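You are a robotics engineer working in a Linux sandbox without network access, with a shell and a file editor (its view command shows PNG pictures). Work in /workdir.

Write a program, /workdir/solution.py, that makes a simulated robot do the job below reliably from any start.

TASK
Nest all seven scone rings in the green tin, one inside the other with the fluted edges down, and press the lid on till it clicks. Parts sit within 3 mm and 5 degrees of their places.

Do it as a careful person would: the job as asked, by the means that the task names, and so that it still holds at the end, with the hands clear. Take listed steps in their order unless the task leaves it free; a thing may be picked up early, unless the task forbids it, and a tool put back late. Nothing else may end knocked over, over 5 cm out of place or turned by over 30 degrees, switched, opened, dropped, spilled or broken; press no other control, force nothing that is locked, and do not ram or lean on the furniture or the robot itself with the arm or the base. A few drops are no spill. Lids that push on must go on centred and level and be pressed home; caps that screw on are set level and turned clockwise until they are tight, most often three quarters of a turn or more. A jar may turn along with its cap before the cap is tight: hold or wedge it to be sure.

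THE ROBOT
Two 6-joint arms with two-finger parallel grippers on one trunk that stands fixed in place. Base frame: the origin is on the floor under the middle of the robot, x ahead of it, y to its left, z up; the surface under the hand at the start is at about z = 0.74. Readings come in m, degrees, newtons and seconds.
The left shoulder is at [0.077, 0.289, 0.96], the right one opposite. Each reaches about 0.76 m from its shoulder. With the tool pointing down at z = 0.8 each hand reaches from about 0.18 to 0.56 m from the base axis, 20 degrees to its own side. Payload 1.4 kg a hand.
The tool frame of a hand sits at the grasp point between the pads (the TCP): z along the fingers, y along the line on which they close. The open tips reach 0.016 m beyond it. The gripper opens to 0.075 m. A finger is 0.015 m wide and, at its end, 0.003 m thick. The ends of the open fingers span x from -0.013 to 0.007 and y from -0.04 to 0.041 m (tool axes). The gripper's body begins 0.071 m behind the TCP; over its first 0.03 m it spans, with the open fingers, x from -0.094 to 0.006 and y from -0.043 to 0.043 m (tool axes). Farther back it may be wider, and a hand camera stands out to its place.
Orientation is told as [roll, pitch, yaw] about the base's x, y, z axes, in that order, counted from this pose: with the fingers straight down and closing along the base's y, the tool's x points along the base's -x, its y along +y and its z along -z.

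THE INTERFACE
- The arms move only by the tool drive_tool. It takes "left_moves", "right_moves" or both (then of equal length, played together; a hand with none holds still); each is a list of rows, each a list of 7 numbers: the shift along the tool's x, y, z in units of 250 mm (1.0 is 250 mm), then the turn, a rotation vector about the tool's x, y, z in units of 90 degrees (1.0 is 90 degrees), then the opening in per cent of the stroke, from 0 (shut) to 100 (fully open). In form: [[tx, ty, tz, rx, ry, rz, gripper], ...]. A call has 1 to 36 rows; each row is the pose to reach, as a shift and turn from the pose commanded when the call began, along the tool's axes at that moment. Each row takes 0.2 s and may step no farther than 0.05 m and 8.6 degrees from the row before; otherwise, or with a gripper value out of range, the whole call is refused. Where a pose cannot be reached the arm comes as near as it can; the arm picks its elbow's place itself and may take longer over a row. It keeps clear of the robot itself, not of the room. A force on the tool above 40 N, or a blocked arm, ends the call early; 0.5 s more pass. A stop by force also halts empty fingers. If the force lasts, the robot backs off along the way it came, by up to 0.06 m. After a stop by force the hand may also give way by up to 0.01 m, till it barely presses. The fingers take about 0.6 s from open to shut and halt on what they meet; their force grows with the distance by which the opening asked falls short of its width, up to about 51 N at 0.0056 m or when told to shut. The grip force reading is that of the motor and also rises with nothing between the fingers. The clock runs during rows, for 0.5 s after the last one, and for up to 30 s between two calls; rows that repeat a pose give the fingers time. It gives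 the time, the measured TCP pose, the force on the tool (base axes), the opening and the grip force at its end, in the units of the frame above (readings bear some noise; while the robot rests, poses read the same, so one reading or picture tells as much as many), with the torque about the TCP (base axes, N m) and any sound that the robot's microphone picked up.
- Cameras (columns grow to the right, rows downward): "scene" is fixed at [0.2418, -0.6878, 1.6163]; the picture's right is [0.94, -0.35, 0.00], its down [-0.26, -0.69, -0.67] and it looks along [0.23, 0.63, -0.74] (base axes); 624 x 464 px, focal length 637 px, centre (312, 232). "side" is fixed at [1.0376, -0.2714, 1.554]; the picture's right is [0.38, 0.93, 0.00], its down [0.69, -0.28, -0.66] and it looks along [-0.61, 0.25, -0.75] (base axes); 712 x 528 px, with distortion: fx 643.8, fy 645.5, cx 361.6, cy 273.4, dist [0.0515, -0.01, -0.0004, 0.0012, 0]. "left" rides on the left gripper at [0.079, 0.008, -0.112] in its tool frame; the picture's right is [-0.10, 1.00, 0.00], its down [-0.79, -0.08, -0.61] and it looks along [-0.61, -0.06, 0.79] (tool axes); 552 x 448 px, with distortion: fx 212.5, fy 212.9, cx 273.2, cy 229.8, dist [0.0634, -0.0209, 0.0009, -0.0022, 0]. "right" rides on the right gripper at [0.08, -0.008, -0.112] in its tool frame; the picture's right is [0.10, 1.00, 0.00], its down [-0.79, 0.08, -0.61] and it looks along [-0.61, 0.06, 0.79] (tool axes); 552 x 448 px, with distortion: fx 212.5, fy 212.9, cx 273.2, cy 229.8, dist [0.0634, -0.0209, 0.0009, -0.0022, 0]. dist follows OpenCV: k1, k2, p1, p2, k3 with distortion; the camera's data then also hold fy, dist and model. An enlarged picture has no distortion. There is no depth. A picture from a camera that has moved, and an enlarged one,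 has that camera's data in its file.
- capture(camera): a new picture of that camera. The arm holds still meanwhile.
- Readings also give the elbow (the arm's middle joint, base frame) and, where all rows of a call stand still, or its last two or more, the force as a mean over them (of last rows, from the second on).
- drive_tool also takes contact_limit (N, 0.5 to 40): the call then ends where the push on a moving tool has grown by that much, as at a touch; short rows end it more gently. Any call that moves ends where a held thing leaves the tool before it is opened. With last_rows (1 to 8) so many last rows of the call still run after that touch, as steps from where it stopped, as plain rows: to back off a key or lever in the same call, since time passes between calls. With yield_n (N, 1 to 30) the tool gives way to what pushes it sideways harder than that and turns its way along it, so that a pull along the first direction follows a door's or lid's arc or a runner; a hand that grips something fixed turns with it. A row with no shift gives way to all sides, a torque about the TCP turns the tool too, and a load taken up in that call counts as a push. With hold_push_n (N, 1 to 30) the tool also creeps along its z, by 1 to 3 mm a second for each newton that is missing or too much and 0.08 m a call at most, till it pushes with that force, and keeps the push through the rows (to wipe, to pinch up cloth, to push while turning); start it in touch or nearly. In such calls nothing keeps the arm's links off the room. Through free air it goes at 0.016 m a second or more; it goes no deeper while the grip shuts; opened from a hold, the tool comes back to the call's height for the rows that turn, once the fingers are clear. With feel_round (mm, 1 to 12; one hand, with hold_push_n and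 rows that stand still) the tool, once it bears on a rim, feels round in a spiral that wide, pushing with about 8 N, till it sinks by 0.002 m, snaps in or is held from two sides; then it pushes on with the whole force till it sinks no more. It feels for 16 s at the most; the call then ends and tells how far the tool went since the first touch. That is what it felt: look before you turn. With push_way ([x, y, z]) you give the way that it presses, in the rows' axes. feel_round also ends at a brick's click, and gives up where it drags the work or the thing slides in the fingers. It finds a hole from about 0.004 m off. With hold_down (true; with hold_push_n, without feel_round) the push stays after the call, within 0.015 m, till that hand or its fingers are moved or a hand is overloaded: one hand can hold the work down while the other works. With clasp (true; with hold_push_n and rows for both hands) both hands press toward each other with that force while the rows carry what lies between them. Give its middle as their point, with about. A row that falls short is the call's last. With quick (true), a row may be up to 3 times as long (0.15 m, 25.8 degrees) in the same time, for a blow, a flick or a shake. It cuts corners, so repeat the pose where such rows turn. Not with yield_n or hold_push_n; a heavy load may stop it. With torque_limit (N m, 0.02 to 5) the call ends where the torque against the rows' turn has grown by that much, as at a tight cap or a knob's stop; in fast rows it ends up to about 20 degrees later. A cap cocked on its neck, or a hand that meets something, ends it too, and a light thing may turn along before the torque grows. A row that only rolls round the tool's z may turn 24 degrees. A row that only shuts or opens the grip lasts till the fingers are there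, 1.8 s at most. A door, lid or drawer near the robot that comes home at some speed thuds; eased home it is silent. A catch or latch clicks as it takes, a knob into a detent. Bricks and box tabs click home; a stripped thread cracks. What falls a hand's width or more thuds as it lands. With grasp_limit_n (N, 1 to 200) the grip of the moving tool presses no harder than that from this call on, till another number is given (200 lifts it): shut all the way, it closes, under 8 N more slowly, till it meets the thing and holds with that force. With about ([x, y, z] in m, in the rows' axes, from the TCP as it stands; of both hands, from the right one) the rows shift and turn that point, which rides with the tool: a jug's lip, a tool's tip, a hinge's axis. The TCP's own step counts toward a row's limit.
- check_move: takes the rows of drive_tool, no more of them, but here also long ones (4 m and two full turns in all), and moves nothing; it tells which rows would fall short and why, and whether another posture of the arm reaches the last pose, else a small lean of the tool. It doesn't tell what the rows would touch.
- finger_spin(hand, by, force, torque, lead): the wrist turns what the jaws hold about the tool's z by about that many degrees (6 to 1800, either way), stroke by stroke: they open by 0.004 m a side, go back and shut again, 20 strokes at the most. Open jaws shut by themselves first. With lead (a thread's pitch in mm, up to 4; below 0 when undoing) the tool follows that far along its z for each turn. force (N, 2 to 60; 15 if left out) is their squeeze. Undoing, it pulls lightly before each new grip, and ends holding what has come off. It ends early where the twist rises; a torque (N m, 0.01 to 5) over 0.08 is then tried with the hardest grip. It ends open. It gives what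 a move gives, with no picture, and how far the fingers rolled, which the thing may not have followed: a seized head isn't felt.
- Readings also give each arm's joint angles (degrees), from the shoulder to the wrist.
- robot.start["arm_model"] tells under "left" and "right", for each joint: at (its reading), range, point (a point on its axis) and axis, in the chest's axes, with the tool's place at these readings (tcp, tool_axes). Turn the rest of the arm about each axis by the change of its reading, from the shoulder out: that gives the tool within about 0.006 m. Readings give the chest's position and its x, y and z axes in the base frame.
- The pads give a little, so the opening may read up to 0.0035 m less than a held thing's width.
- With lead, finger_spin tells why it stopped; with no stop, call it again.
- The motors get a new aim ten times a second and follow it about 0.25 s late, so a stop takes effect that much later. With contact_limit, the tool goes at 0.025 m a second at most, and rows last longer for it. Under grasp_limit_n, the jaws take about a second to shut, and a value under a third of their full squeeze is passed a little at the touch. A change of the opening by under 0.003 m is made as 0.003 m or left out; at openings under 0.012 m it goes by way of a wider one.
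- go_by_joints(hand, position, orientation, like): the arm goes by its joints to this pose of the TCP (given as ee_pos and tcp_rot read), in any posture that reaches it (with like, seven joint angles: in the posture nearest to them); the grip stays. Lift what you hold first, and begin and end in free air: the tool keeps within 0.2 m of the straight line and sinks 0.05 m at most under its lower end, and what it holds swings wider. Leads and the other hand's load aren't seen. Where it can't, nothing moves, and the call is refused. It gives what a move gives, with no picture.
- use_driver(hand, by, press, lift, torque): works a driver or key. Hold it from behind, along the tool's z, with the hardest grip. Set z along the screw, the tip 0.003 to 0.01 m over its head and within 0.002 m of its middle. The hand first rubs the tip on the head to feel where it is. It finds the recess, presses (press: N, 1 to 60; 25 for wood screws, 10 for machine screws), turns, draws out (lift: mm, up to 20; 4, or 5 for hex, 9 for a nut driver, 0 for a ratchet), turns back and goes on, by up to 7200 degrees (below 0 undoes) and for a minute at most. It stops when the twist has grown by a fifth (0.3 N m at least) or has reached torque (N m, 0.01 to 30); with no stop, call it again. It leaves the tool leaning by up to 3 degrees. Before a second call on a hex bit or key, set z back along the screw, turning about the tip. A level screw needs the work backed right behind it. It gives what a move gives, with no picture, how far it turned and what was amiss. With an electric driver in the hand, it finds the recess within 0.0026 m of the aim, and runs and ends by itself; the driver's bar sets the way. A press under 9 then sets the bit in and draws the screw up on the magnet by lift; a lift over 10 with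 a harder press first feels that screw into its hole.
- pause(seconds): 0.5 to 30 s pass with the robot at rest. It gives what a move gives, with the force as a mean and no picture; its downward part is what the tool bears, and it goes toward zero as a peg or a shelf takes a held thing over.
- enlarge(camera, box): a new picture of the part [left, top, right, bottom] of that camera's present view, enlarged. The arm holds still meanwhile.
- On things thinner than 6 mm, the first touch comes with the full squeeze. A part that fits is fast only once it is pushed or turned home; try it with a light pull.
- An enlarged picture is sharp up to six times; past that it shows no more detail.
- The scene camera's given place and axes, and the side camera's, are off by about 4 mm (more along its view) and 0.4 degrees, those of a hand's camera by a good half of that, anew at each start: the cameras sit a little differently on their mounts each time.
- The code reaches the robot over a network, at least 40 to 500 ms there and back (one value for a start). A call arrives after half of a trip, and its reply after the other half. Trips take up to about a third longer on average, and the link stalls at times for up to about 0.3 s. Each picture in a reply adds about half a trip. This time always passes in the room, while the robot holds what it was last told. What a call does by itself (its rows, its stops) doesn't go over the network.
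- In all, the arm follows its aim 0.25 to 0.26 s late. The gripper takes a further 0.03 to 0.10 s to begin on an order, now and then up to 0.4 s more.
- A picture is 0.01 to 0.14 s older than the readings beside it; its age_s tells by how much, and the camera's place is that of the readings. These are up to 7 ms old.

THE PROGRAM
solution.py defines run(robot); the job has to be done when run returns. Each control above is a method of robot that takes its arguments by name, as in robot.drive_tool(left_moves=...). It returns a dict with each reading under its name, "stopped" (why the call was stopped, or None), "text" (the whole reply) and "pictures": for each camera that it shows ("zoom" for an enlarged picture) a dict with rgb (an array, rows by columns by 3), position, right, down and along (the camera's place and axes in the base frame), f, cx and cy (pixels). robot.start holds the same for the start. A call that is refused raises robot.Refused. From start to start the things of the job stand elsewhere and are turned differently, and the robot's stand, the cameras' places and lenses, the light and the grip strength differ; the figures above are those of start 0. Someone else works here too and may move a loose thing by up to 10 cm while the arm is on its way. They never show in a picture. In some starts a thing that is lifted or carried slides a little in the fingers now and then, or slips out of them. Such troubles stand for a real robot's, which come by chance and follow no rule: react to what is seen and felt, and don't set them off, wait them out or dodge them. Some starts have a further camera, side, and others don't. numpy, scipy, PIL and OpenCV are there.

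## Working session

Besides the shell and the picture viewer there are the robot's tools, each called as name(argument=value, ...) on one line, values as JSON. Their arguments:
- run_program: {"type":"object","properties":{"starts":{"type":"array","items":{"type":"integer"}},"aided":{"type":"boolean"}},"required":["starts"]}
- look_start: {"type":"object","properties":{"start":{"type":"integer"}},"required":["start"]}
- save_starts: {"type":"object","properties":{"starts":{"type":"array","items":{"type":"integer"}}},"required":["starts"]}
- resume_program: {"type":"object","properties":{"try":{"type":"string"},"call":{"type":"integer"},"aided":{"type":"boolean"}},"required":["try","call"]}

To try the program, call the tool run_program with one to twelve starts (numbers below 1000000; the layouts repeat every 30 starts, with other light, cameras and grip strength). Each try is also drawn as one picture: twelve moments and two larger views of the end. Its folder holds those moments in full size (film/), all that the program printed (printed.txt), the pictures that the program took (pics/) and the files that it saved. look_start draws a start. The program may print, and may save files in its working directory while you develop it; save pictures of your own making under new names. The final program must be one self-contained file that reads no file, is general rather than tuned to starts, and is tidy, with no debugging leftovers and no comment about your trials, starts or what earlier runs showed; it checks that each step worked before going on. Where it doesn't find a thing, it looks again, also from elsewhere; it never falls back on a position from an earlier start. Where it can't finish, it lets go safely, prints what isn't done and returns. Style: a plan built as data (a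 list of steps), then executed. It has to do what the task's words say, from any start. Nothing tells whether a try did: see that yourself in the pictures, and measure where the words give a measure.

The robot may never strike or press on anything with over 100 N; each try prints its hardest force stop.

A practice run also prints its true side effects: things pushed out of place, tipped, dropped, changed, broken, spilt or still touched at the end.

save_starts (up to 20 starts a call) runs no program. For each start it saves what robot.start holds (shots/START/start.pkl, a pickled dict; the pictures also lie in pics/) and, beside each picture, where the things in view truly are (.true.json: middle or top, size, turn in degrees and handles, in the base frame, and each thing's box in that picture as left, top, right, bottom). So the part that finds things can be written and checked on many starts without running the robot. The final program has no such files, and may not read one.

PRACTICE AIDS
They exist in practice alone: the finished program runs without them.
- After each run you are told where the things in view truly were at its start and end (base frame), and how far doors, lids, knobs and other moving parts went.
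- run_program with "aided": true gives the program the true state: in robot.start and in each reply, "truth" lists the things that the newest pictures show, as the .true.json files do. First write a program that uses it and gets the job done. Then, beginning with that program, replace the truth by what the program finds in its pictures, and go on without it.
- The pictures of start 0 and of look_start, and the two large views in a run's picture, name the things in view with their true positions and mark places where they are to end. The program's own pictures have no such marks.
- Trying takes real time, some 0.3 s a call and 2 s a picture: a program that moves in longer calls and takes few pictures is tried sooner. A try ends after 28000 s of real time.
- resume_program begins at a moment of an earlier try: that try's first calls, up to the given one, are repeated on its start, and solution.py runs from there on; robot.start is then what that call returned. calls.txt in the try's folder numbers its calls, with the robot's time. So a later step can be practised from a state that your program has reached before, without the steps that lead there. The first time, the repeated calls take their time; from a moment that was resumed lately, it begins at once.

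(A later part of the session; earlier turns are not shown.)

```bash
cd /workdir; ls runs/041_start205; ls runs/041_start205/pics | wc -l; ls runs/041_start205/pics | sed -n 1,10p; grep -v enlarge runs/041_start205/calls.txt | awk '{printf "%s(%s %s) ", $1,$2,substr($4,1,5)}'; echo
```

```text
calls.txt
film
film.png
pics
printed.txt
solution.py
660
000_left.json
000_left.png
000_right.json
000_right.png
000_scene.json
000_scene.png
000_side.json
000_side.png
004_zoom.json
004_zoom.png
1(3.0 drive) 2(5.5 drive) 21(34.4 drive) 22(36.8 drive) 24(38.8 drive) 26(40.9 drive) 28(42.6 drive) 30(45.6 drive) 32(48.1 drive) 34(51.4 drive) 36(54.8 drive) 38(57.6 drive) 40(61.4 drive) 42(63.5 drive) 44(65.6 drive) 46(69.6 drive) 47(72.2 drive) 49(74.2 drive) 51(76.3 drive) 53(78.0 drive) 55(81.0 drive) 57(83.9 drive) 59(86.7 drive) 61(89.9 drive) 63(94.1 drive) 65(97.2 drive) 67(100.7 drive) 69(103.2 drive) 71(108.4 drive) 72(108.6 check) 73(112.4 drive) 75(114.5 drive) 77(116.4 drive) 79(118.5 drive) 81(120.2 drive) 83(122.0 drive) 85(123.7 drive) 86(126.4 drive) 88(128.8 drive) 89(131.1 drive) 90(132.6 drive) 91(134.1 drive) 92(135.3 drive) 93(137.4 drive) 94(138.7 drive) 95(142.5 drive) 96(145.2 drive) 98(148.4 drive) 99(148.7 check) 100(151.2 drive) 102(153.6 drive) 104(155.7 drive) 106(157.7 drive) 108(159.5 drive) 110(161.2 drive) 111(163.9 drive) 113(167.4 drive) 114(170.1 drive) 118(173.1 drive) 121(175.1 drive) 124(177.1 drive) 127(179.3 drive) 130(181.5 drive) 133(183.5 drive) 136(185.4 drive) 139(187.4 drive) 140(189.3 drive) 142(193.6 drive) 143(193.9 check) 144(198.9 drive) 146(201.1 drive) 148(203.1 drive) 150(205.0 drive) 152(206.8 drive) 154(208.5 drive) 156(210.2 drive) 157(212.9 drive) 159(215.1 drive) 160(216.4 drive) 161(218.3 drive) 162(219.6 drive) 163(220.5 go_by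) 164(223.6 drive) 165(227.2 drive) 167(229.3 drive) 169(233.7 drive) 170(236.2 drive) 172(238.7 drive) 177(243.6 drive) 196(263.0 drive) 198(265.6 drive) 200(270.2 drive) 202(272.9 drive) 204(276.8 drive) 205(280.0 drive) 224(298.5 drive) 225(302.8 drive) 227(307.9 drive) 228(309.9 drive) 230(312.3 drive) 231(317.1 drive) 236(322.3 drive) 238(325.0 drive) 240(327.6 drive) 242(332.1 drive) 243(335.6 drive) 248(340.3 drive) 253(345.7 drive) 254(347.8 drive) 259(352.2 drive) 260(354.6 drive) 265(359.2 drive) 267(361.7 drive) 268(365.8 drive) 273(370.5 drive) 275(374.0 drive) 276(376.6 drive) 281(381.2 drive) 282(384.4 drive) 287(389.7 drive) 288(393.4 drive) 290(397.7 drive) 291(400.3 drive) 293(402.5 drive) 298(407.4 drive) 317(427.4 drive) 319(430.5 drive) 321(433.0 drive) 323(435.6 drive) 325(439.0 drive) 326(442.1 drive) 345(460.4 drive) 346(464.7 drive) 348(467.5 drive) 350(472.4 drive) 352(475.2 drive) 354(478.1 drive) 355(481.3 drive) 357(484.9 drive) 358(487.1 drive) 360(489.7 drive) 361(492.0 drive) 363(494.9 drive) 364(499.1 drive) 366(503.6 drive) 367(506.6 drive) 369(509.9 drive) 370(514.7 drive) 372(515.4 check) 373(519.9 drive) 375(521.5 drive) 376(522.8 drive) 377(523.7 go_by) 378(526.2 drive) 379(530.0 drive) 381(534.4 drive) 382(536.7 drive) 384(538.6 drive) 389(543.5 drive) 391(546.5 drive) 393(550.2 drive) 394(551.5 drive) 395(552.4 go_by) 396(555.8 drive) 397(559.5 drive) 399(563.8 drive) 400(566.1 drive) 402(567.9 drive) 407(572.8 drive) 409(575.4 drive) 411(578.9 drive) 413(581.6 drive) 415(586.1 drive) 434(604.2 drive) 436(607.7 drive) 437(611.0 drive) 439(614.2 drive) 440(616.4 drive) 459(635.3 drive) 460(638.9 drive) 462(641.3 drive) 464(644.4 drive) 469(649.4 drive) 471(651.8 drive) 473(656.5 drive) 474(660.0 drive) 479(664.4 drive) 484(669.7 drive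) 485(671.8 drive) 490(676.1 drive) 491(678.4 drive) 496(683.0 drive) 498(685.5 drive) 499(689.6 drive) 504(694.4 drive) 506(697.9 drive) 507(700.4 drive) 512(705.4 drive) 513(708.5 drive) 518(713.7 drive) 523(718.7 drive) 525(721.5 drive) 527(724.4 drive) 529(727.2 drive) 531(730.7 drive) 
```

View /workdir/runs/041_start209/film.png

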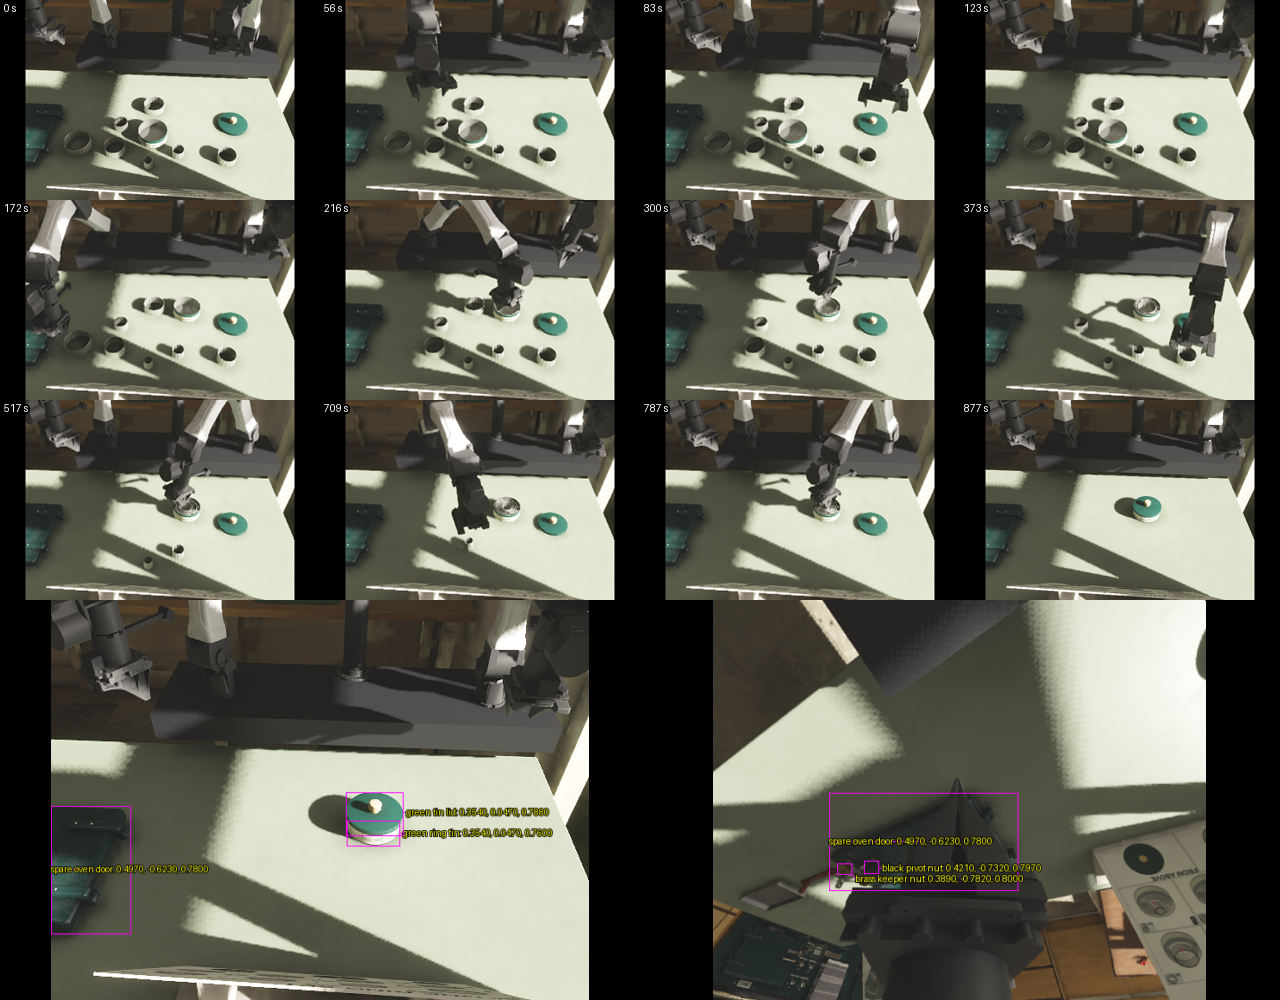

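```bash
cd /workdir; ls runs/041_start205/pics | grep png | tr '\n' ' ' | cut -c1-3000; cat tmp/mont.py; ls runs/041_start205/film
```

```text
000_left.png 000_right.png 000_scene.png 000_side.png 004_zoom.png 005_zoom.png 006_zoom.png 007_zoom.png 008_zoom.png 009_zoom.png 010_zoom.png 011_zoom.png 012_zoom.png 013_zoom.png 015_zoom.png 016_zoom.png 017_zoom.png 018_zoom.png 019_zoom.png 020_zoom.png 021_zoom.png 022_zoom.png 026_zoom.png 028_zoom.png 031_zoom.png 033_zoom.png 035_zoom.png 038_zoom.png 040_zoom.png 043_zoom.png 045_zoom.png 048_zoom.png 050_zoom.png 052_zoom.png 056_zoom.png 058_zoom.png 061_zoom.png 063_zoom.png 065_zoom.png 068_zoom.png 070_zoom.png 073_zoom.png 075_zoom.png 078_zoom.png 080_zoom.png 083_zoom.png 088_zoom.png 091_zoom.png 093_zoom.png 095_zoom.png 097_zoom.png 100_zoom.png 103_zoom.png 116_zoom.png 120_zoom.png 123_zoom.png 125_zoom.png 127_zoom.png 129_zoom.png 133_zoom.png 136_zoom.png 137_zoom.png 138_zoom.png 141_zoom.png 142_zoom.png 144_zoom.png 145_zoom.png 147_zoom.png 148_zoom.png 150_zoom.png 151_zoom.png 153_zoom.png 154_zoom.png 157_zoom.png 158_zoom.png 160_zoom.png 161_zoom.png 164_zoom.png 169_zoom.png 171_zoom.png 173_zoom.png 176_zoom.png 178_zoom.png 180_zoom.png 183_zoom.png 192_zoom.png 195_zoom.png 198_zoom.png 200_zoom.png 201_zoom.png 202_zoom.png 203_zoom.png 206_zoom.png 207_zoom.png 208_zoom.png 209_zoom.png 210_zoom.png 211_zoom.png 212_zoom.png 213_zoom.png 214_zoom.png 215_zoom.png 216_zoom.png 217_zoom.png 218_zoom.png 219_zoom.png 220_zoom.png 221_zoom.png 222_zoom.png 223_zoom.png 226_zoom.png 228_zoom.png 230_zoom.png 232_zoom.png 236_zoom.png 237_zoom.png 238_zoom.png 239_zoom.png 240_zoom.png 241_zoom.png 242_zoom.png 243_zoom.png 244_zoom.png 245_zoom.png 246_zoom.png 247_zoom.png 248_zoom.png 249_zoom.png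 250_zoom.png 251_zoom.png 252_zoom.png 253_zoom.png 257_zoom.png 260_zoom.png 264_zoom.png 265_zoom.png 266_zoom.png 267_zoom.png 269_zoom.png 271_zoom.png 273_zoom.png 277_zoom.png 278_zoom.png 279_zoom.png 280_zoom.png 282_zoom.png 283_zoom.png 284_zoom.png 285_zoom.png 288_zoom.png 289_zoom.png 290_zoom.png 291_zoom.png 295_zoom.png 296_zoom.png 297_zoom.png 298_zoom.png 300_zoom.png 303_zoom.png 304_zoom.png 305_zoom.png 306_zoom.png 308_zoom.png 312_zoom.png 313_zoom.png 314_zoom.png 315_zoom.png 318_zoom.png 319_zoom.png 320_zoom.png 321_zoom.png 324_zoom.png 328_zoom.png 330_zoom.png 331_zoom.png 332_zoom.png 333_zoom.png 335_zoom.png 336_zoom.png 337_zoom.png 338_zoom.png 339_zoom.png 340_zoom.png 341_zoom.png 342_zoom.png 343_zoom.png 344_zoom.png 345_zoom.png 346_zoom.png 347_zoom.png 348_zoom.png 349_zoom.png 350_zoom.png 351_zoom.png 352_zoom.png 355_zoom.png 357_zoom.png 359_zoom.png 361_zoom.png 364_zoom.png 365_zoom.png 366_zoom.png 367_zoom.png 368_zoom.png 369_zoom.png 370_zoom.png 371_zoom.png 372_zoom.png 373_zoom.png 375_zoom.png 376_zoom.png 377_zoom.png 378_zoom.png 379_zoom.png 380_zoom.png 381_zoom.png 382_zoom.png 385_zoom.png 387_zoom.png 389_zoom.png 392_zoom.png 395_zoom.png 398_zoom.png 401_zoom.png 404_zoom.png 408_zoom.png 411_zoom.png 414_zoom.png 420_zoom.png 424_zoom.png 426_zoom
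from PIL import Image, ImageDraw
import sys,os
out,cols,w=sys.argv[1],int(sys.argv[2]),int(sys.argv[3])
fs=sys.argv[4:]
ims=[Image.open(f).convert('RGB') for f in fs]
ims=[a.resize((w,int(a.size[1]*w/a.size[0])),Image.LANCZOS) for a in ims]
H=max(a.size[1] for a in ims)
im=Image.new('RGB',(w*cols,H*((len(ims)+cols-1)//cols)))
for k,(a,f) in enumerate(zip(ims,fs)):
    ImageDraw.Draw(a).text((3,3),os.path.basename(f),fill=(255,0,0))
    im.paste(a,(k%cols*w,k//cols*H))
im.save(out)
00_0s.png
01_41s.png
02_76s.png
03_103s.png
04_129s.png
05_164s.png
06_216s.png
07_280s.png
08_355s.png
09_450s.png
10_594s.png
11_731s.png
```

```bash
cd /workdir; P=runs/041_start205/pics; ls $P | grep png | awk -F_ '$1>=395 && $1<=470' | tr '\n' ' '; python3 tmp/mont.py tmp/m205.png 5 300 $P/183_zoom.png $P/192_zoom.png $P/195_zoom.png $P/198_zoom.png $(ls $P/*.png | awk -F/ '{n=$NF+0; if(n>=401 && n<=450) print}')
```

```text
395_zoom.png 398_zoom.png 401_zoom.png 404_zoom.png 408_zoom.png 411_zoom.png 414_zoom.png 420_zoom.png 424_zoom.png 426_zoom.png 427_zoom.png 428_zoom.png 429_zoom.png 431_zoom.png 433_zoom.png 440_zoom.png 443_zoom.png 445_zoom.png 446_zoom.png 447_zoom.png 448_zoom.png 450_zoom.png 452_zoom.png 454_zoom.png 456_zoom.png 458_zoom.png 459_zoom.png 460_zoom.png 461_zoom.png 462_zoom.png 463_zoom.png 464_zoom.png 465_zoom.png 466_zoom.png 467_zoom.png 469_zoom.png 470_zoom.png 
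```

View /workdir/tmp/m205.png

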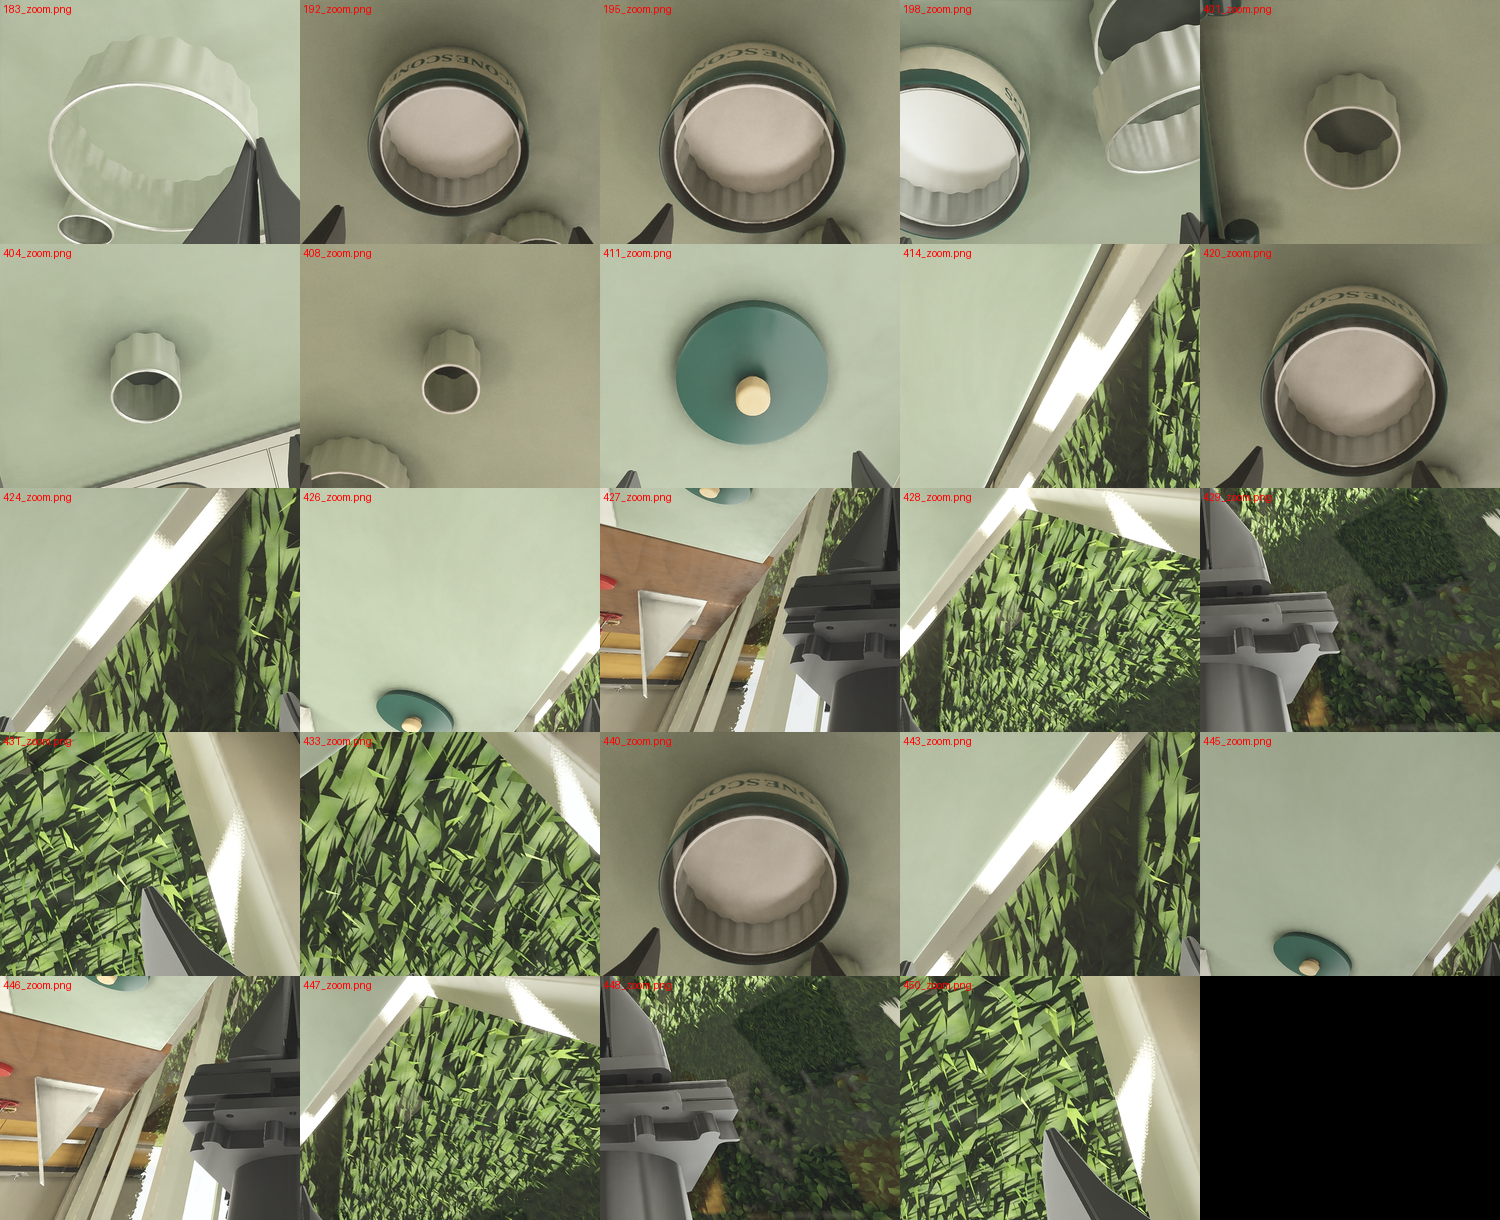

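```bash
cd /workdir; ls tmp | grep src_; ls dev; cat dev/x_spy.py dev/x_drop.py dev/kept.py dev/lib.py; cat mk.sh
```

```text
src_v1
src_v2a
src_v2b
src_v3
src_v4
src_v5
src_v6
src_v7
a1.py
a2.py
a3.py
a4.py
a5.py
a6.py
base.py
c1.py
c2.py
c3.py
c4.py
c5.py
c6.py
c7.py
c8.py
c9.py
crop.py
drift.py
e1.py
e2.py
e3.py
e4.py
e5.py
e6.py
e7.py
e8.py
e9.py
end.py
errs.py
fine.py
g1.py
g2.py
g3.py
h1.py
h2.py
joints.py
kept.py
land.py
lib.py
moves.py
old_arm.py
old_calibration.py
old_survey.py
picks.py
plot.py
show.py
slack.py
slack2.py
slips.py
truth.py
vis0.py
x_check.py
x_common.py
x_drop.py
x_droplid.py
x_fric.py
x_fric2.py
x_lid.py
x_off.py
x_spy.py
x_steer.py


# ---- dev wrapper
import pickle,sys,time,traceback
np.set_printoptions(precision=1,suppress=True,linewidth=200)
def things(truth):
    th={}
    for t in truth or []:
        if 'scone ring' in t['name']: th[int(round(max(t['size'][:2])*100))*10]=t
        elif t['name']=='green ring tin': th['tin']=t
        elif t['name']=='green tin lid': th['lid']=t
    return th
class Spy:
    def __init__(s,robot): s._r=robot; s.start=robot.start; s.Refused=robot.Refused; s.n=0; s.pics=0; s.truth=things(robot.start.get('truth')); s.log=[]; s.lines=[]; s.views=[]; s.steers=[]
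    def __getattr__(s,k):
        f=getattr(s._r,k)
        def g(**kw):
            r=f(**kw); s.n+=1; s.pics+=len(r.get('pictures',{}))
            if r.get('pictures'): s.truth.update(things(r.get('truth')))
            for p in r.get('pictures',{}).values(): p['n']=s.pics
            s.log.append((s.n,k,kw,{**{a:b for a,b in r.items() if a not in('pictures',)},'pictures':{c:{a:b for a,b in p.items() if a!='rgb'} for c,p in r.get('pictures',{}).items()}}))
            return r
        return g
SPY=[None]
Arm.force=property(lambda a: np.array(a.reply[a.name+'_ft_force']))
def say(*a): SPY[0].lines.append('%3d '%SPY[0].n+' '.join(str(x) for x in a))
key=lambda p: p.kind if p.kind!='ring' else round(p.radius*2000)
def true(p):
    t=SPY[0].truth.get(key(p)); return np.array(t['centre']) if t else np.full(3,np.nan)
def wrap(cls,name,after):
    f=getattr(cls,name)
    def g(*a,**k):
        r=f(*a,**k); after(r,*a,**k); return r
    setattr(cls,name,g)
def keep(view,**kw): SPY[0].views.append(dict(call=SPY[0].n,pic=view.picture.get('n'),meta={k:v for k,v in view.picture.items() if k!='rgb'},pose=view.pose,tool=view.tool,truth=dict(SPY[0].truth),**kw))
_sight=sight
def sight(view,part,guess,*a,**k):
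    s=_sight(view,part,guess,*a,**k); who=sys._getframe(1).f_code.co_name
    say('  sight',who,key(part),'sup %.2f'%s.support,'d',(s.point-guess[:3,3])*1000,'z %.1f'%((s.point[2]-TABLE)*1000),'tilt',s.pose[:2,2]/DEG,'vs true',(s.point-true(part))[:2]*1000)
    keep(view,tag=who,k=key(part),guess=guess,found=s.pose,args=a); return s
def _seated(ok,job,arm,ring):
    say('seated' if 'nest' in (sys._getframe(2).f_code.co_name,sys._getframe(3).f_code.co_name) else '  nudged',key(ring),bool(ok),' '.join('%d:%s/%s'%(key(r),f*1000,(true(r)-true(job.tin))[:2]*1000) for r,f in job.nested.items()))
wrap(Job,'seated',_seated)
_view_tin=Job.view_tin
def view_tin(job,view,last):
    s=_view_tin(job,view,last); who=sys._getframe(1).f_code.co_name; job.last_tin=s
    keep(view,tag='tin',who=who,k='tin',found=s.pose,sup=s.support,inside={key(r):v for r,v in s.inside.items()})
    g=job.held
    if g and who=='watch':
        Z=g.arm.upright(s.point)[:3,:3]; h=g.pose; c=apply(h,UP*g.part.height/2)-apply(s.pose,UP*.02); t=true(g.part)-true(job.tin)
        say('  tin sup %.2f z %.1f'%(s.support,(s.point[2]-TABLE)*1000),'mid',(apply(h,UP*g.part.height/2)-s.point-UP*g.part.height/2)@Z*1000,'err',(c-t)@Z*1000,'tilt',h[:3,2]@Z[:,:2]/DEG,SPY[0].truth.get(key(g.part),{}).get('tilt'),'F',g.arm.force)
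        SPY[0].views[-1].update(hold=g.hold,held=key(g.part),Z=Z,err=(c-t)@Z*1000,mid=c@Z*1000)
    return s
Job.view_tin=view_tin
_cross=Job.cross_check
def cross_check(job,watcher,g,eye,own,last):
    before=g.pose; r=_cross(job,watcher,g,eye,own,last); Z=g.arm.upright(own.point)[:3,:3]
    c=apply(g.pose,UP*g.part.height/2)-apply(own.pose,UP*.02); t=true(g.part)-true(job.tin)
    say('    cross',watcher.name,'tin %.2f'%job.last_tin.support,'held %.2f'%SPY[0].refined,'by',(g.pose-before)[:3,3]@Z*1000,'err',(c-t)@Z*1000)
    SPY[0].views[-1].update(held=key(g.part),hold=g.hold,Z=Z,err=(c-t)@Z*1000,mid=c@Z*1000,by=(g.pose-before)[:3,3]@Z*1000,own=own.pose,body=before,hand=g.arm.pose,handgap=g.arm.gap,eye=eye,side_held=SPY[0].refined_pose)
    return r
Job.cross_check=cross_check
_refine=refine
def refine(view,part,*a,**k):
    s=_refine(view,part,*a,**k)
    if sys._getframe(1).f_code.co_name=='seated':
        keep(view,tag='tin',who='seated',k='tin',found=s.pose,sup=s.support,inside={key(r):v for r,v in s.inside.items()})
        say('  tin sup %.2f'%s.support,' '.join('%d(%.2f)'%(key(r),u) for r,(f,u) in s.inside.items()))
    if part.kind!='tin' or sys._getframe(1).f_code.co_name=='track': SPY[0].refined=s.support; SPY[0].refined_pose=s.pose
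    return s
_track=Grasp.track
def track(g,view):
    h=g.hold
    try: _track(g,view)
    finally:
        d=difference(g.hold@frame(g.part.hub),h@frame(g.part.hub)); m=difference(g.hold@frame(g.part.hub),g.meant@frame(g.part.hub))
        if g.unseen or length(d[:3])>.002 or length(d[3:])>2*DEG or sys.exc_info()[0]: say('  TRACK',key(g.part),'sup %.2f'%SPY[0].refined,'unseen',g.unseen,'change',d[:3]*1000,d[3:]/DEG,'drift',m[:3]*1000,m[3:]/DEG,'gap %.1f'%(g.arm.gap*1000))
        keep(view,tag='track',k=key(g.part),found=view.tool@g.hold,guess=view.tool@h)
Grasp.track=track
_steer=Arm.steer
def steer(arm,goal,point=FINGERTIP,push=0.0):
    q=arm.joints; want=apply(goal,point)-apply(arm.pose,point); _steer(arm,goal,point,push); Z=arm.upright(goal[:3,3])[:3,:3]
    e=np.linalg.solve(arm.chain(arm.joints)[1],difference(arm.aim,arm.reading)); miss=(apply(arm.pose,point)-apply(goal,point))@Z*1000
    SPY[0].steers.append(dict(call=SPY[0].n,arm=arm.name,q=arm.joints,dq=arm.joints-q,e=e,want=want@Z*1000,miss=miss,push=push,held=JOB[0].held and key(JOB[0].held.part),r=length(goal[:2,3]-arm.base),who=sys._getframe(1).f_code.co_name))
    if push: say('  press',push,'miss',miss,difference(arm.pose,goal)[3:]@Z/DEG,'F',arm.force@Z,arm.reply.get('heard'))
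Arm.steer=steer
JOB=[None]
wrap(Job,'nudge',lambda r,job,ring: say('NUDGED',key(ring),job.nested[ring]*1000,(true(ring)-true(job.tin))[:2]*1000))
wrap(Job,'__init__',lambda r,job,robot: JOB.__setitem__(0,job))
wrap(Hands,'pull',lambda r,b,arm,part: say('pulled',key(part),part.place*1000))
wrap(Bench,'post',lambda r,b,arm,place: say('post',arm.name,r,arm.pose[:3,3]*1000,'tin',place*1000))
wrap(Arm,'learn',lambda r,arm,*a: say('  learn',arm.name,arm.offsets/DEG))
wrap(Bench,'calibrate',lambda r,b,arm: say('calibrated',arm.name,(arm.mount@inverse(arm.given_mount))[:3,3]*1000))
wrap(Hands,'pick',lambda g,b,arm,part,lean,deep=False: say('picked',key(part),arm.name,'lean %.0f gap %.1f grip_height %.1f'%(lean/DEG,arm.gap*1000,g.grip_height*1000),'tilt',(arm.pose@g.hold)[:2,2]/DEG))
wrap(Hands,'put_down',lambda r,b,g,place: say('put down',key(g.part),place*1000))
wrap(Arm,'inspect',lambda v,arm,points=None: keep(v,tag='inspect',who=sys._getframe(2).f_code.co_name,gap=arm.gap))
_run=run; _print=print
def print(*a): say('!!',*a); _print(SPY[0].n,str(a[0])[:110])
def run(robot):
    SPY[0]=robot=Spy(robot)
    try: _run(robot)
    except Exception as e: say('CRASH',traceback.format_exc()); _print('CRASH',repr(e)[:100])
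    finally:
        pickle.dump((robot.log,robot.views),open('log.pkl','wb')); pickle.dump(robot.steers,open('steers.pkl','wb')); open('trace.txt','w').write('\n'.join(robot.lines)+'\n')
# dev: lets parts fall near the tin
RNG=np.random.default_rng(); DROPS={'lid':int(RNG.choice([0,0,2])),90:int(RNG.random()<.5),80:int(RNG.random()<.5),70:1,60:1,50:1,40:1,30:1}
_carry=Hands.carry
def carry(job,g,place,height=CARRY):
    k=key(g.part)
    if sys._getframe(1).f_code.co_name not in('nest','shut','droplid') or not DROPS[k]: return _carry(job,g,place,height)
    DROPS[k]-=1; way=unit(g.pose[:2,3]-place); d=RNG.uniform(0.003,0.045+g.part.radius)
    _carry(job,g,place+way*d,height); g.arm.grip(g.arm.gap+12*MM)
    g.arm.go(moved(g.arm.pose,np.r_[-way*0.04,0.012])); g.arm.grip(0); g.arm.reply['stopped']='held thing left'
    say('DROP',k,'at %.0f'%(d*1000)); raise Trouble('dropped')
Hands.carry=carry
def droplid(job):
    if not DROPS['lid']: return job.find_lost()
    job.carry(job.fetch(job.lid),job.tin.place,CARRY+25*MM)
_make=make_plan
def make_plan(job):
    p=_make(job); return p[:3]+[Step('drop the lid',droplid,(job,),attempts=4)]+[Step(s.name,s.action,s.arguments,min(s.attempts,3),s.vital) for s in p[3:]]
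_retrieve=Hands.retrieve
def retrieve(job,part):
    n=len(SPY[0].lines); m=len(SPY[0].views); t0=time.process_time()
    try: _retrieve(job,part)
    finally:
        L=SPY[0].lines[n:]; many=[l for l in L if 'sight <listcomp>' in l or 'sight fallen_pose' in l]; best=sorted(many,key=lambda l:l.split('sup ')[1][:4])[-2:]
        SPY[0].lines[n:]=[l for l in L if l not in many or l in best]
        V=SPY[0].views[m:]; t=V[0]['truth'] if V else {}; k=key(part)
        if k in t: say('RETRIEVE',k,'picked' if job.held else 'left','true rel tin',(np.array(t[k]['centre'])-t['tin']['centre'])*1000,'tilt',t[k].get('tilt'),'cpu %.0f'%(time.process_time()-t0))
Hands.retrieve=retrieve

def _fp(r,job,arm,part):
    t=SPY[0].truth.get(key(part),{})
    say('FALLEN',key(part),'true tilt',t.get('tilt'),'z %.0f'%((true(part)[2]-TABLE)*1000-16),*(['none'] if r is None else ['found tilt %.0f z %.0f err'%(np.arccos(r[2,2])/DEG,(r[2,3]-TABLE)*1000),(apply(r,UP*part.height/2)-true(part))*1000]))
wrap(Hands,'fallen_pose',_fp)
import pickle,glob,os,json,numpy as np
from PIL import Image
def load(run):
    log,views=pickle.load(open(f'/workdir/runs/{run}/log.pkl','rb'))
    fs=sorted(glob.glob(f'/workdir/runs/{run}/pics/*_zoom.png'),key=lambda f:int(os.path.basename(f).split('_')[0]))
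    calls=[n for n,k,kw,r in log if k=='enlarge']; names=dict(zip(calls,fs))
    for v in views:
        v['file']=names[max(c for c in calls if c<=v['call'])]
    return log,views
def pic(v):
    return dict(v['meta'],rgb=np.array(Image.open(v['file']).convert('RGB')))
import glob,sys,pickle,json,os
for f in sorted(glob.glob('/workdir/src/[1-8]*.py')): exec(compile(open(f).read(),f,'exec'))
np.set_printoptions(precision=1,suppress=True,linewidth=200)
sys.path.insert(0,'/workdir/dev')
from truth import layout
class Stub:
    class Refused(Exception): pass
    def __init__(s,i): s.start=pickle.load(open(f'/workdir/shots/{i}/start.pkl','rb'))
def others(i):
    th={}
    for f in glob.glob(f'/workdir/shots/{i}/pics/*.true.json'):
        for t in json.load(open(f))['things']:
            if 'scone ring' not in t['name'] and 'green' not in t['name']: th[t['name']]=t
    return th
#!/bin/sh
# mk.sh [extra files]: builds solution.py from src (plus dev wrappers)
cd /workdir && cat src/*.py "$@" | python -c "
import sys,re
s=sys.stdin.read()
s=re.sub(r'\n+(# -{10,})',r'\n\n\n\1',s)
open('solution.py','w').write(s.rstrip()+'\n')" && python -m py_compile solution.py && rm -rf __pycache__
```

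```bash
cd /workdir; for d in runs/037* runs/038*; do echo $d; done | head -30; f=$(ls -d runs/038* | head -1)/solution.py; grep -n "def retrieve" -B22 -A30 $f; cat runs/041_start205/pics/414_zoom.json
```

```text
runs/037_start151
runs/037_start153
runs/037_start155
runs/037_start157
runs/037_start159
runs/037_start160
runs/037_start161
runs/037_start165
runs/038_start141
runs/038_start148
runs/038_start149
runs/038_start151
runs/038_start153
runs/038_start155
runs/038_start157
runs/038_start159
runs/038_start160
runs/038_start165
1131-    def put_down(self, grasp, place):
1132-        self.carry(grasp, place)
1133-        grasp.part.place = place
1134-        for height in (20 * MM, 4 * MM, -6 * MM):
1135-            grasp.arm.steer(grasp.tool(np.r_[place, TABLE + height]), grasp.middle)
1136-            if grasp.pose[2, 3] > TABLE + max(height, 0) + 12 * MM:
1137-                self.lost.update(self.standing)
1138-                raise Trouble(f"something stands where {grasp.part.name} was to go")
1139-        self.let_go(grasp, 10 * MM)
1140-        self.lost.discard(grasp.part)
1141-
1142-    def fallen_pose(self, arm, part):
1143-        """The pose of a part that may lie on others, or None. It takes two views, as a larger ring can pass for a nearer one."""
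1144-        views = []
1145-        for twist in (35 * DEG, -35 * DEG):
1146-            self.travel(arm, self.lookout(arm, part.place, twist), STROKE)
1147-            views.append(arm.inspect(part.bounds(frame(part.foot), SCATTER + 20 * MM)))
1148-        guesses = [frame(part.foot)] + [frame(part.foot + UP * 30 * MM, turn(tilt)) for tilt in TILTS]
1149-        fits = [sight(views[0], part, guess, SCATTER, 16 * MM, 5 * DEG) for guess in guesses]
1150-        supports = [min(fit.support, refine(views[1], part, fit.pose, 2 * MM, 2 * DEG).support) for fit in fits]
1151-        return fits[np.argmax(supports)].pose if max(supports) > part.enough_support else None
1152-
1153:    def retrieve(self, part):
1154-        """Looks where a part has fallen, and picks it up if it has come to rest on others."""
1155-        arm = self.nearest_arm(part.place)
1156-        self.use(arm)
1157-        pose = self.fallen_pose(arm, part)
1158-        if pose is None:
1159-            return
1160-        axis, part.place = pose[:3, 2], pose[:2, 3]
1161-        if pose[2, 3] > TABLE + 12 * MM or axis[2] < np.cos(10 * DEG):
1162-            part.level, part.tilt = pose[2, 3], unit(np.cross(UP, axis)) * np.arccos(axis[2])
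1163-            try:
1164-                self.pick(arm, part, self.lean(arm, part, part.place) + max(axis[:2] @ unit(arm.base - part.place), 0))
1165-            finally:
1166-                part.level, part.tilt = TABLE, (0, 0, 0)
1167-
1168-    def best_spot(self, arm, part, most_lean, cost):
1169-        """Of the free spots that the arm reaches, the one with the least cost(spots); roomy and near ones go first."""
1170-        spots = self.free_spots(part)
1171-        spots = spots[(self.least_lean(arm, spots) <= most_lean) & (length(spots - arm.base) > 0.33)]
1172-        if not len(spots):
1173-            raise Trouble(f"there is no room to put {part.name} down")
1174-        bother = length(spots - part.place) / 0.2 - np.minimum(self.room(part, spots), 0.04) / (12 * MM)
1175-        return spots[np.argmin(cost(spots) + bother)]
1176-
1177-    def shift(self, part, cost):
1178-        """Moves a part to the free spot with the least cost(spots)."""
1179-        arm = self.nearest_arm(part.place)
1180-        steady = part.kind != "lid" and part.radius > part.height
1181-        if self.lean(arm, part, part.place) > (40 * DEG if steady else LEANS[-1]):
1182-            self.pull(arm, part)
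1183-        cramped = part.place[0] < CRAMPED
--
1600-    try: _run(robot)
1601-    except Exception as e: say('CRASH',traceback.format_exc()); _print('CRASH',repr(e)[:100])
1602-    finally:
1603-        pickle.dump((robot.log,robot.views),open('log.pkl','wb')); pickle.dump(robot.steers,open('steers.pkl','wb')); open('trace.txt','w').write('\n'.join(robot.lines)+'\n')
1604-# dev: lets parts fall near the tin
1605-RNG=np.random.default_rng(); DROPS={'lid':int(RNG.choice([0,0,2])),90:int(RNG.random()<.5),80:int(RNG.random()<.5),70:1,60:1,50:1,40:1,30:1}
1606-_carry=Hands.carry
1607-def carry(job,g,place,height=CARRY):
1608-    k=key(g.part)
1609-    if sys._getframe(1).f_code.co_name not in('nest','shut','droplid') or not DROPS[k]: return _carry(job,g,place,height)
1610-    DROPS[k]-=1; way=unit(g.pose[:2,3]-place); d=RNG.uniform(0.003,0.045+g.part.radius)
1611-    _carry(job,g,place+way*d,height); g.arm.grip(g.arm.gap+12*MM)
1612-    g.arm.go(moved(g.arm.pose,np.r_[-way*0.04,0.012])); g.arm.grip(0); g.arm.reply['stopped']='held thing left'
1613-    say('DROP',k,'at %.0f'%(d*1000)); raise Trouble('dropped')
1614-Hands.carry=carry
1615-def droplid(job):
1616-    if not DROPS['lid']: return job.find_lost()
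1617-    job.carry(job.fetch(job.lid),job.tin.place,CARRY+25*MM)
1618-_make=make_plan
1619-def make_plan(job):
1620-    p=_make(job); return p[:3]+[Step('drop the lid',droplid,(job,),attempts=4)]+[Step(s.name,s.action,s.arguments,min(s.attempts,3),s.vital) for s in p[3:]]
1621-_retrieve=Hands.retrieve
1622:def retrieve(job,part):
1623-    n=len(SPY[0].lines); m=len(SPY[0].views); t0=time.process_time()
1624-    try: _retrieve(job,part)
1625-    finally:
1626-        L=SPY[0].lines[n:]; many=[l for l in L if 'sight <listcomp>' in l or 'sight fallen_pose' in l]; best=sorted(many,key=lambda l:l.split('sup ')[1][:4])[-2:]
1627-        SPY[0].lines[n:]=[l for l in L if l not in many or l in best]
1628-        V=SPY[0].views[m:]; t=V[0]['truth'] if V else {}; k=key(part)
1629-        if k in t: say('RETRIEVE',k,'picked' if job.held else 'left','true rel tin',(np.array(t[k]['centre'])-t['tin']['centre'])*1000,'tilt',t[k].get('tilt'),'cpu %.0f'%(time.process_time()-t0))
1630-Hands.retrieve=retrieve
1631-
1632-def _fp(r,job,arm,part):
1633-    t=SPY[0].truth.get(key(part),{})
1634-    say('FALLEN',key(part),'true tilt',t.get('tilt'),'z %.0f'%((true(part)[2]-TABLE)*1000-16),*(['none'] if r is None else ['found tilt %.0f z %.0f err'%(np.arccos(r[2,2])/DEG,(r[2,3]-TABLE)*1000),(apply(r,UP*part.height/2)-true(part))*1000]))
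1635-wrap(Hands,'fallen_pose',_fp)
{"position": [0.2722, 0.4537, 0.9318], "right": [-0.5013, 0.8645, 0.036], "down": [0.5332, 0.2759, 0.7997], "along": [0.6815, 0.4202, -0.5993], "f": 528.7, "cx": 315.9, "cy": 538.8, "age_s": 0.018}
```

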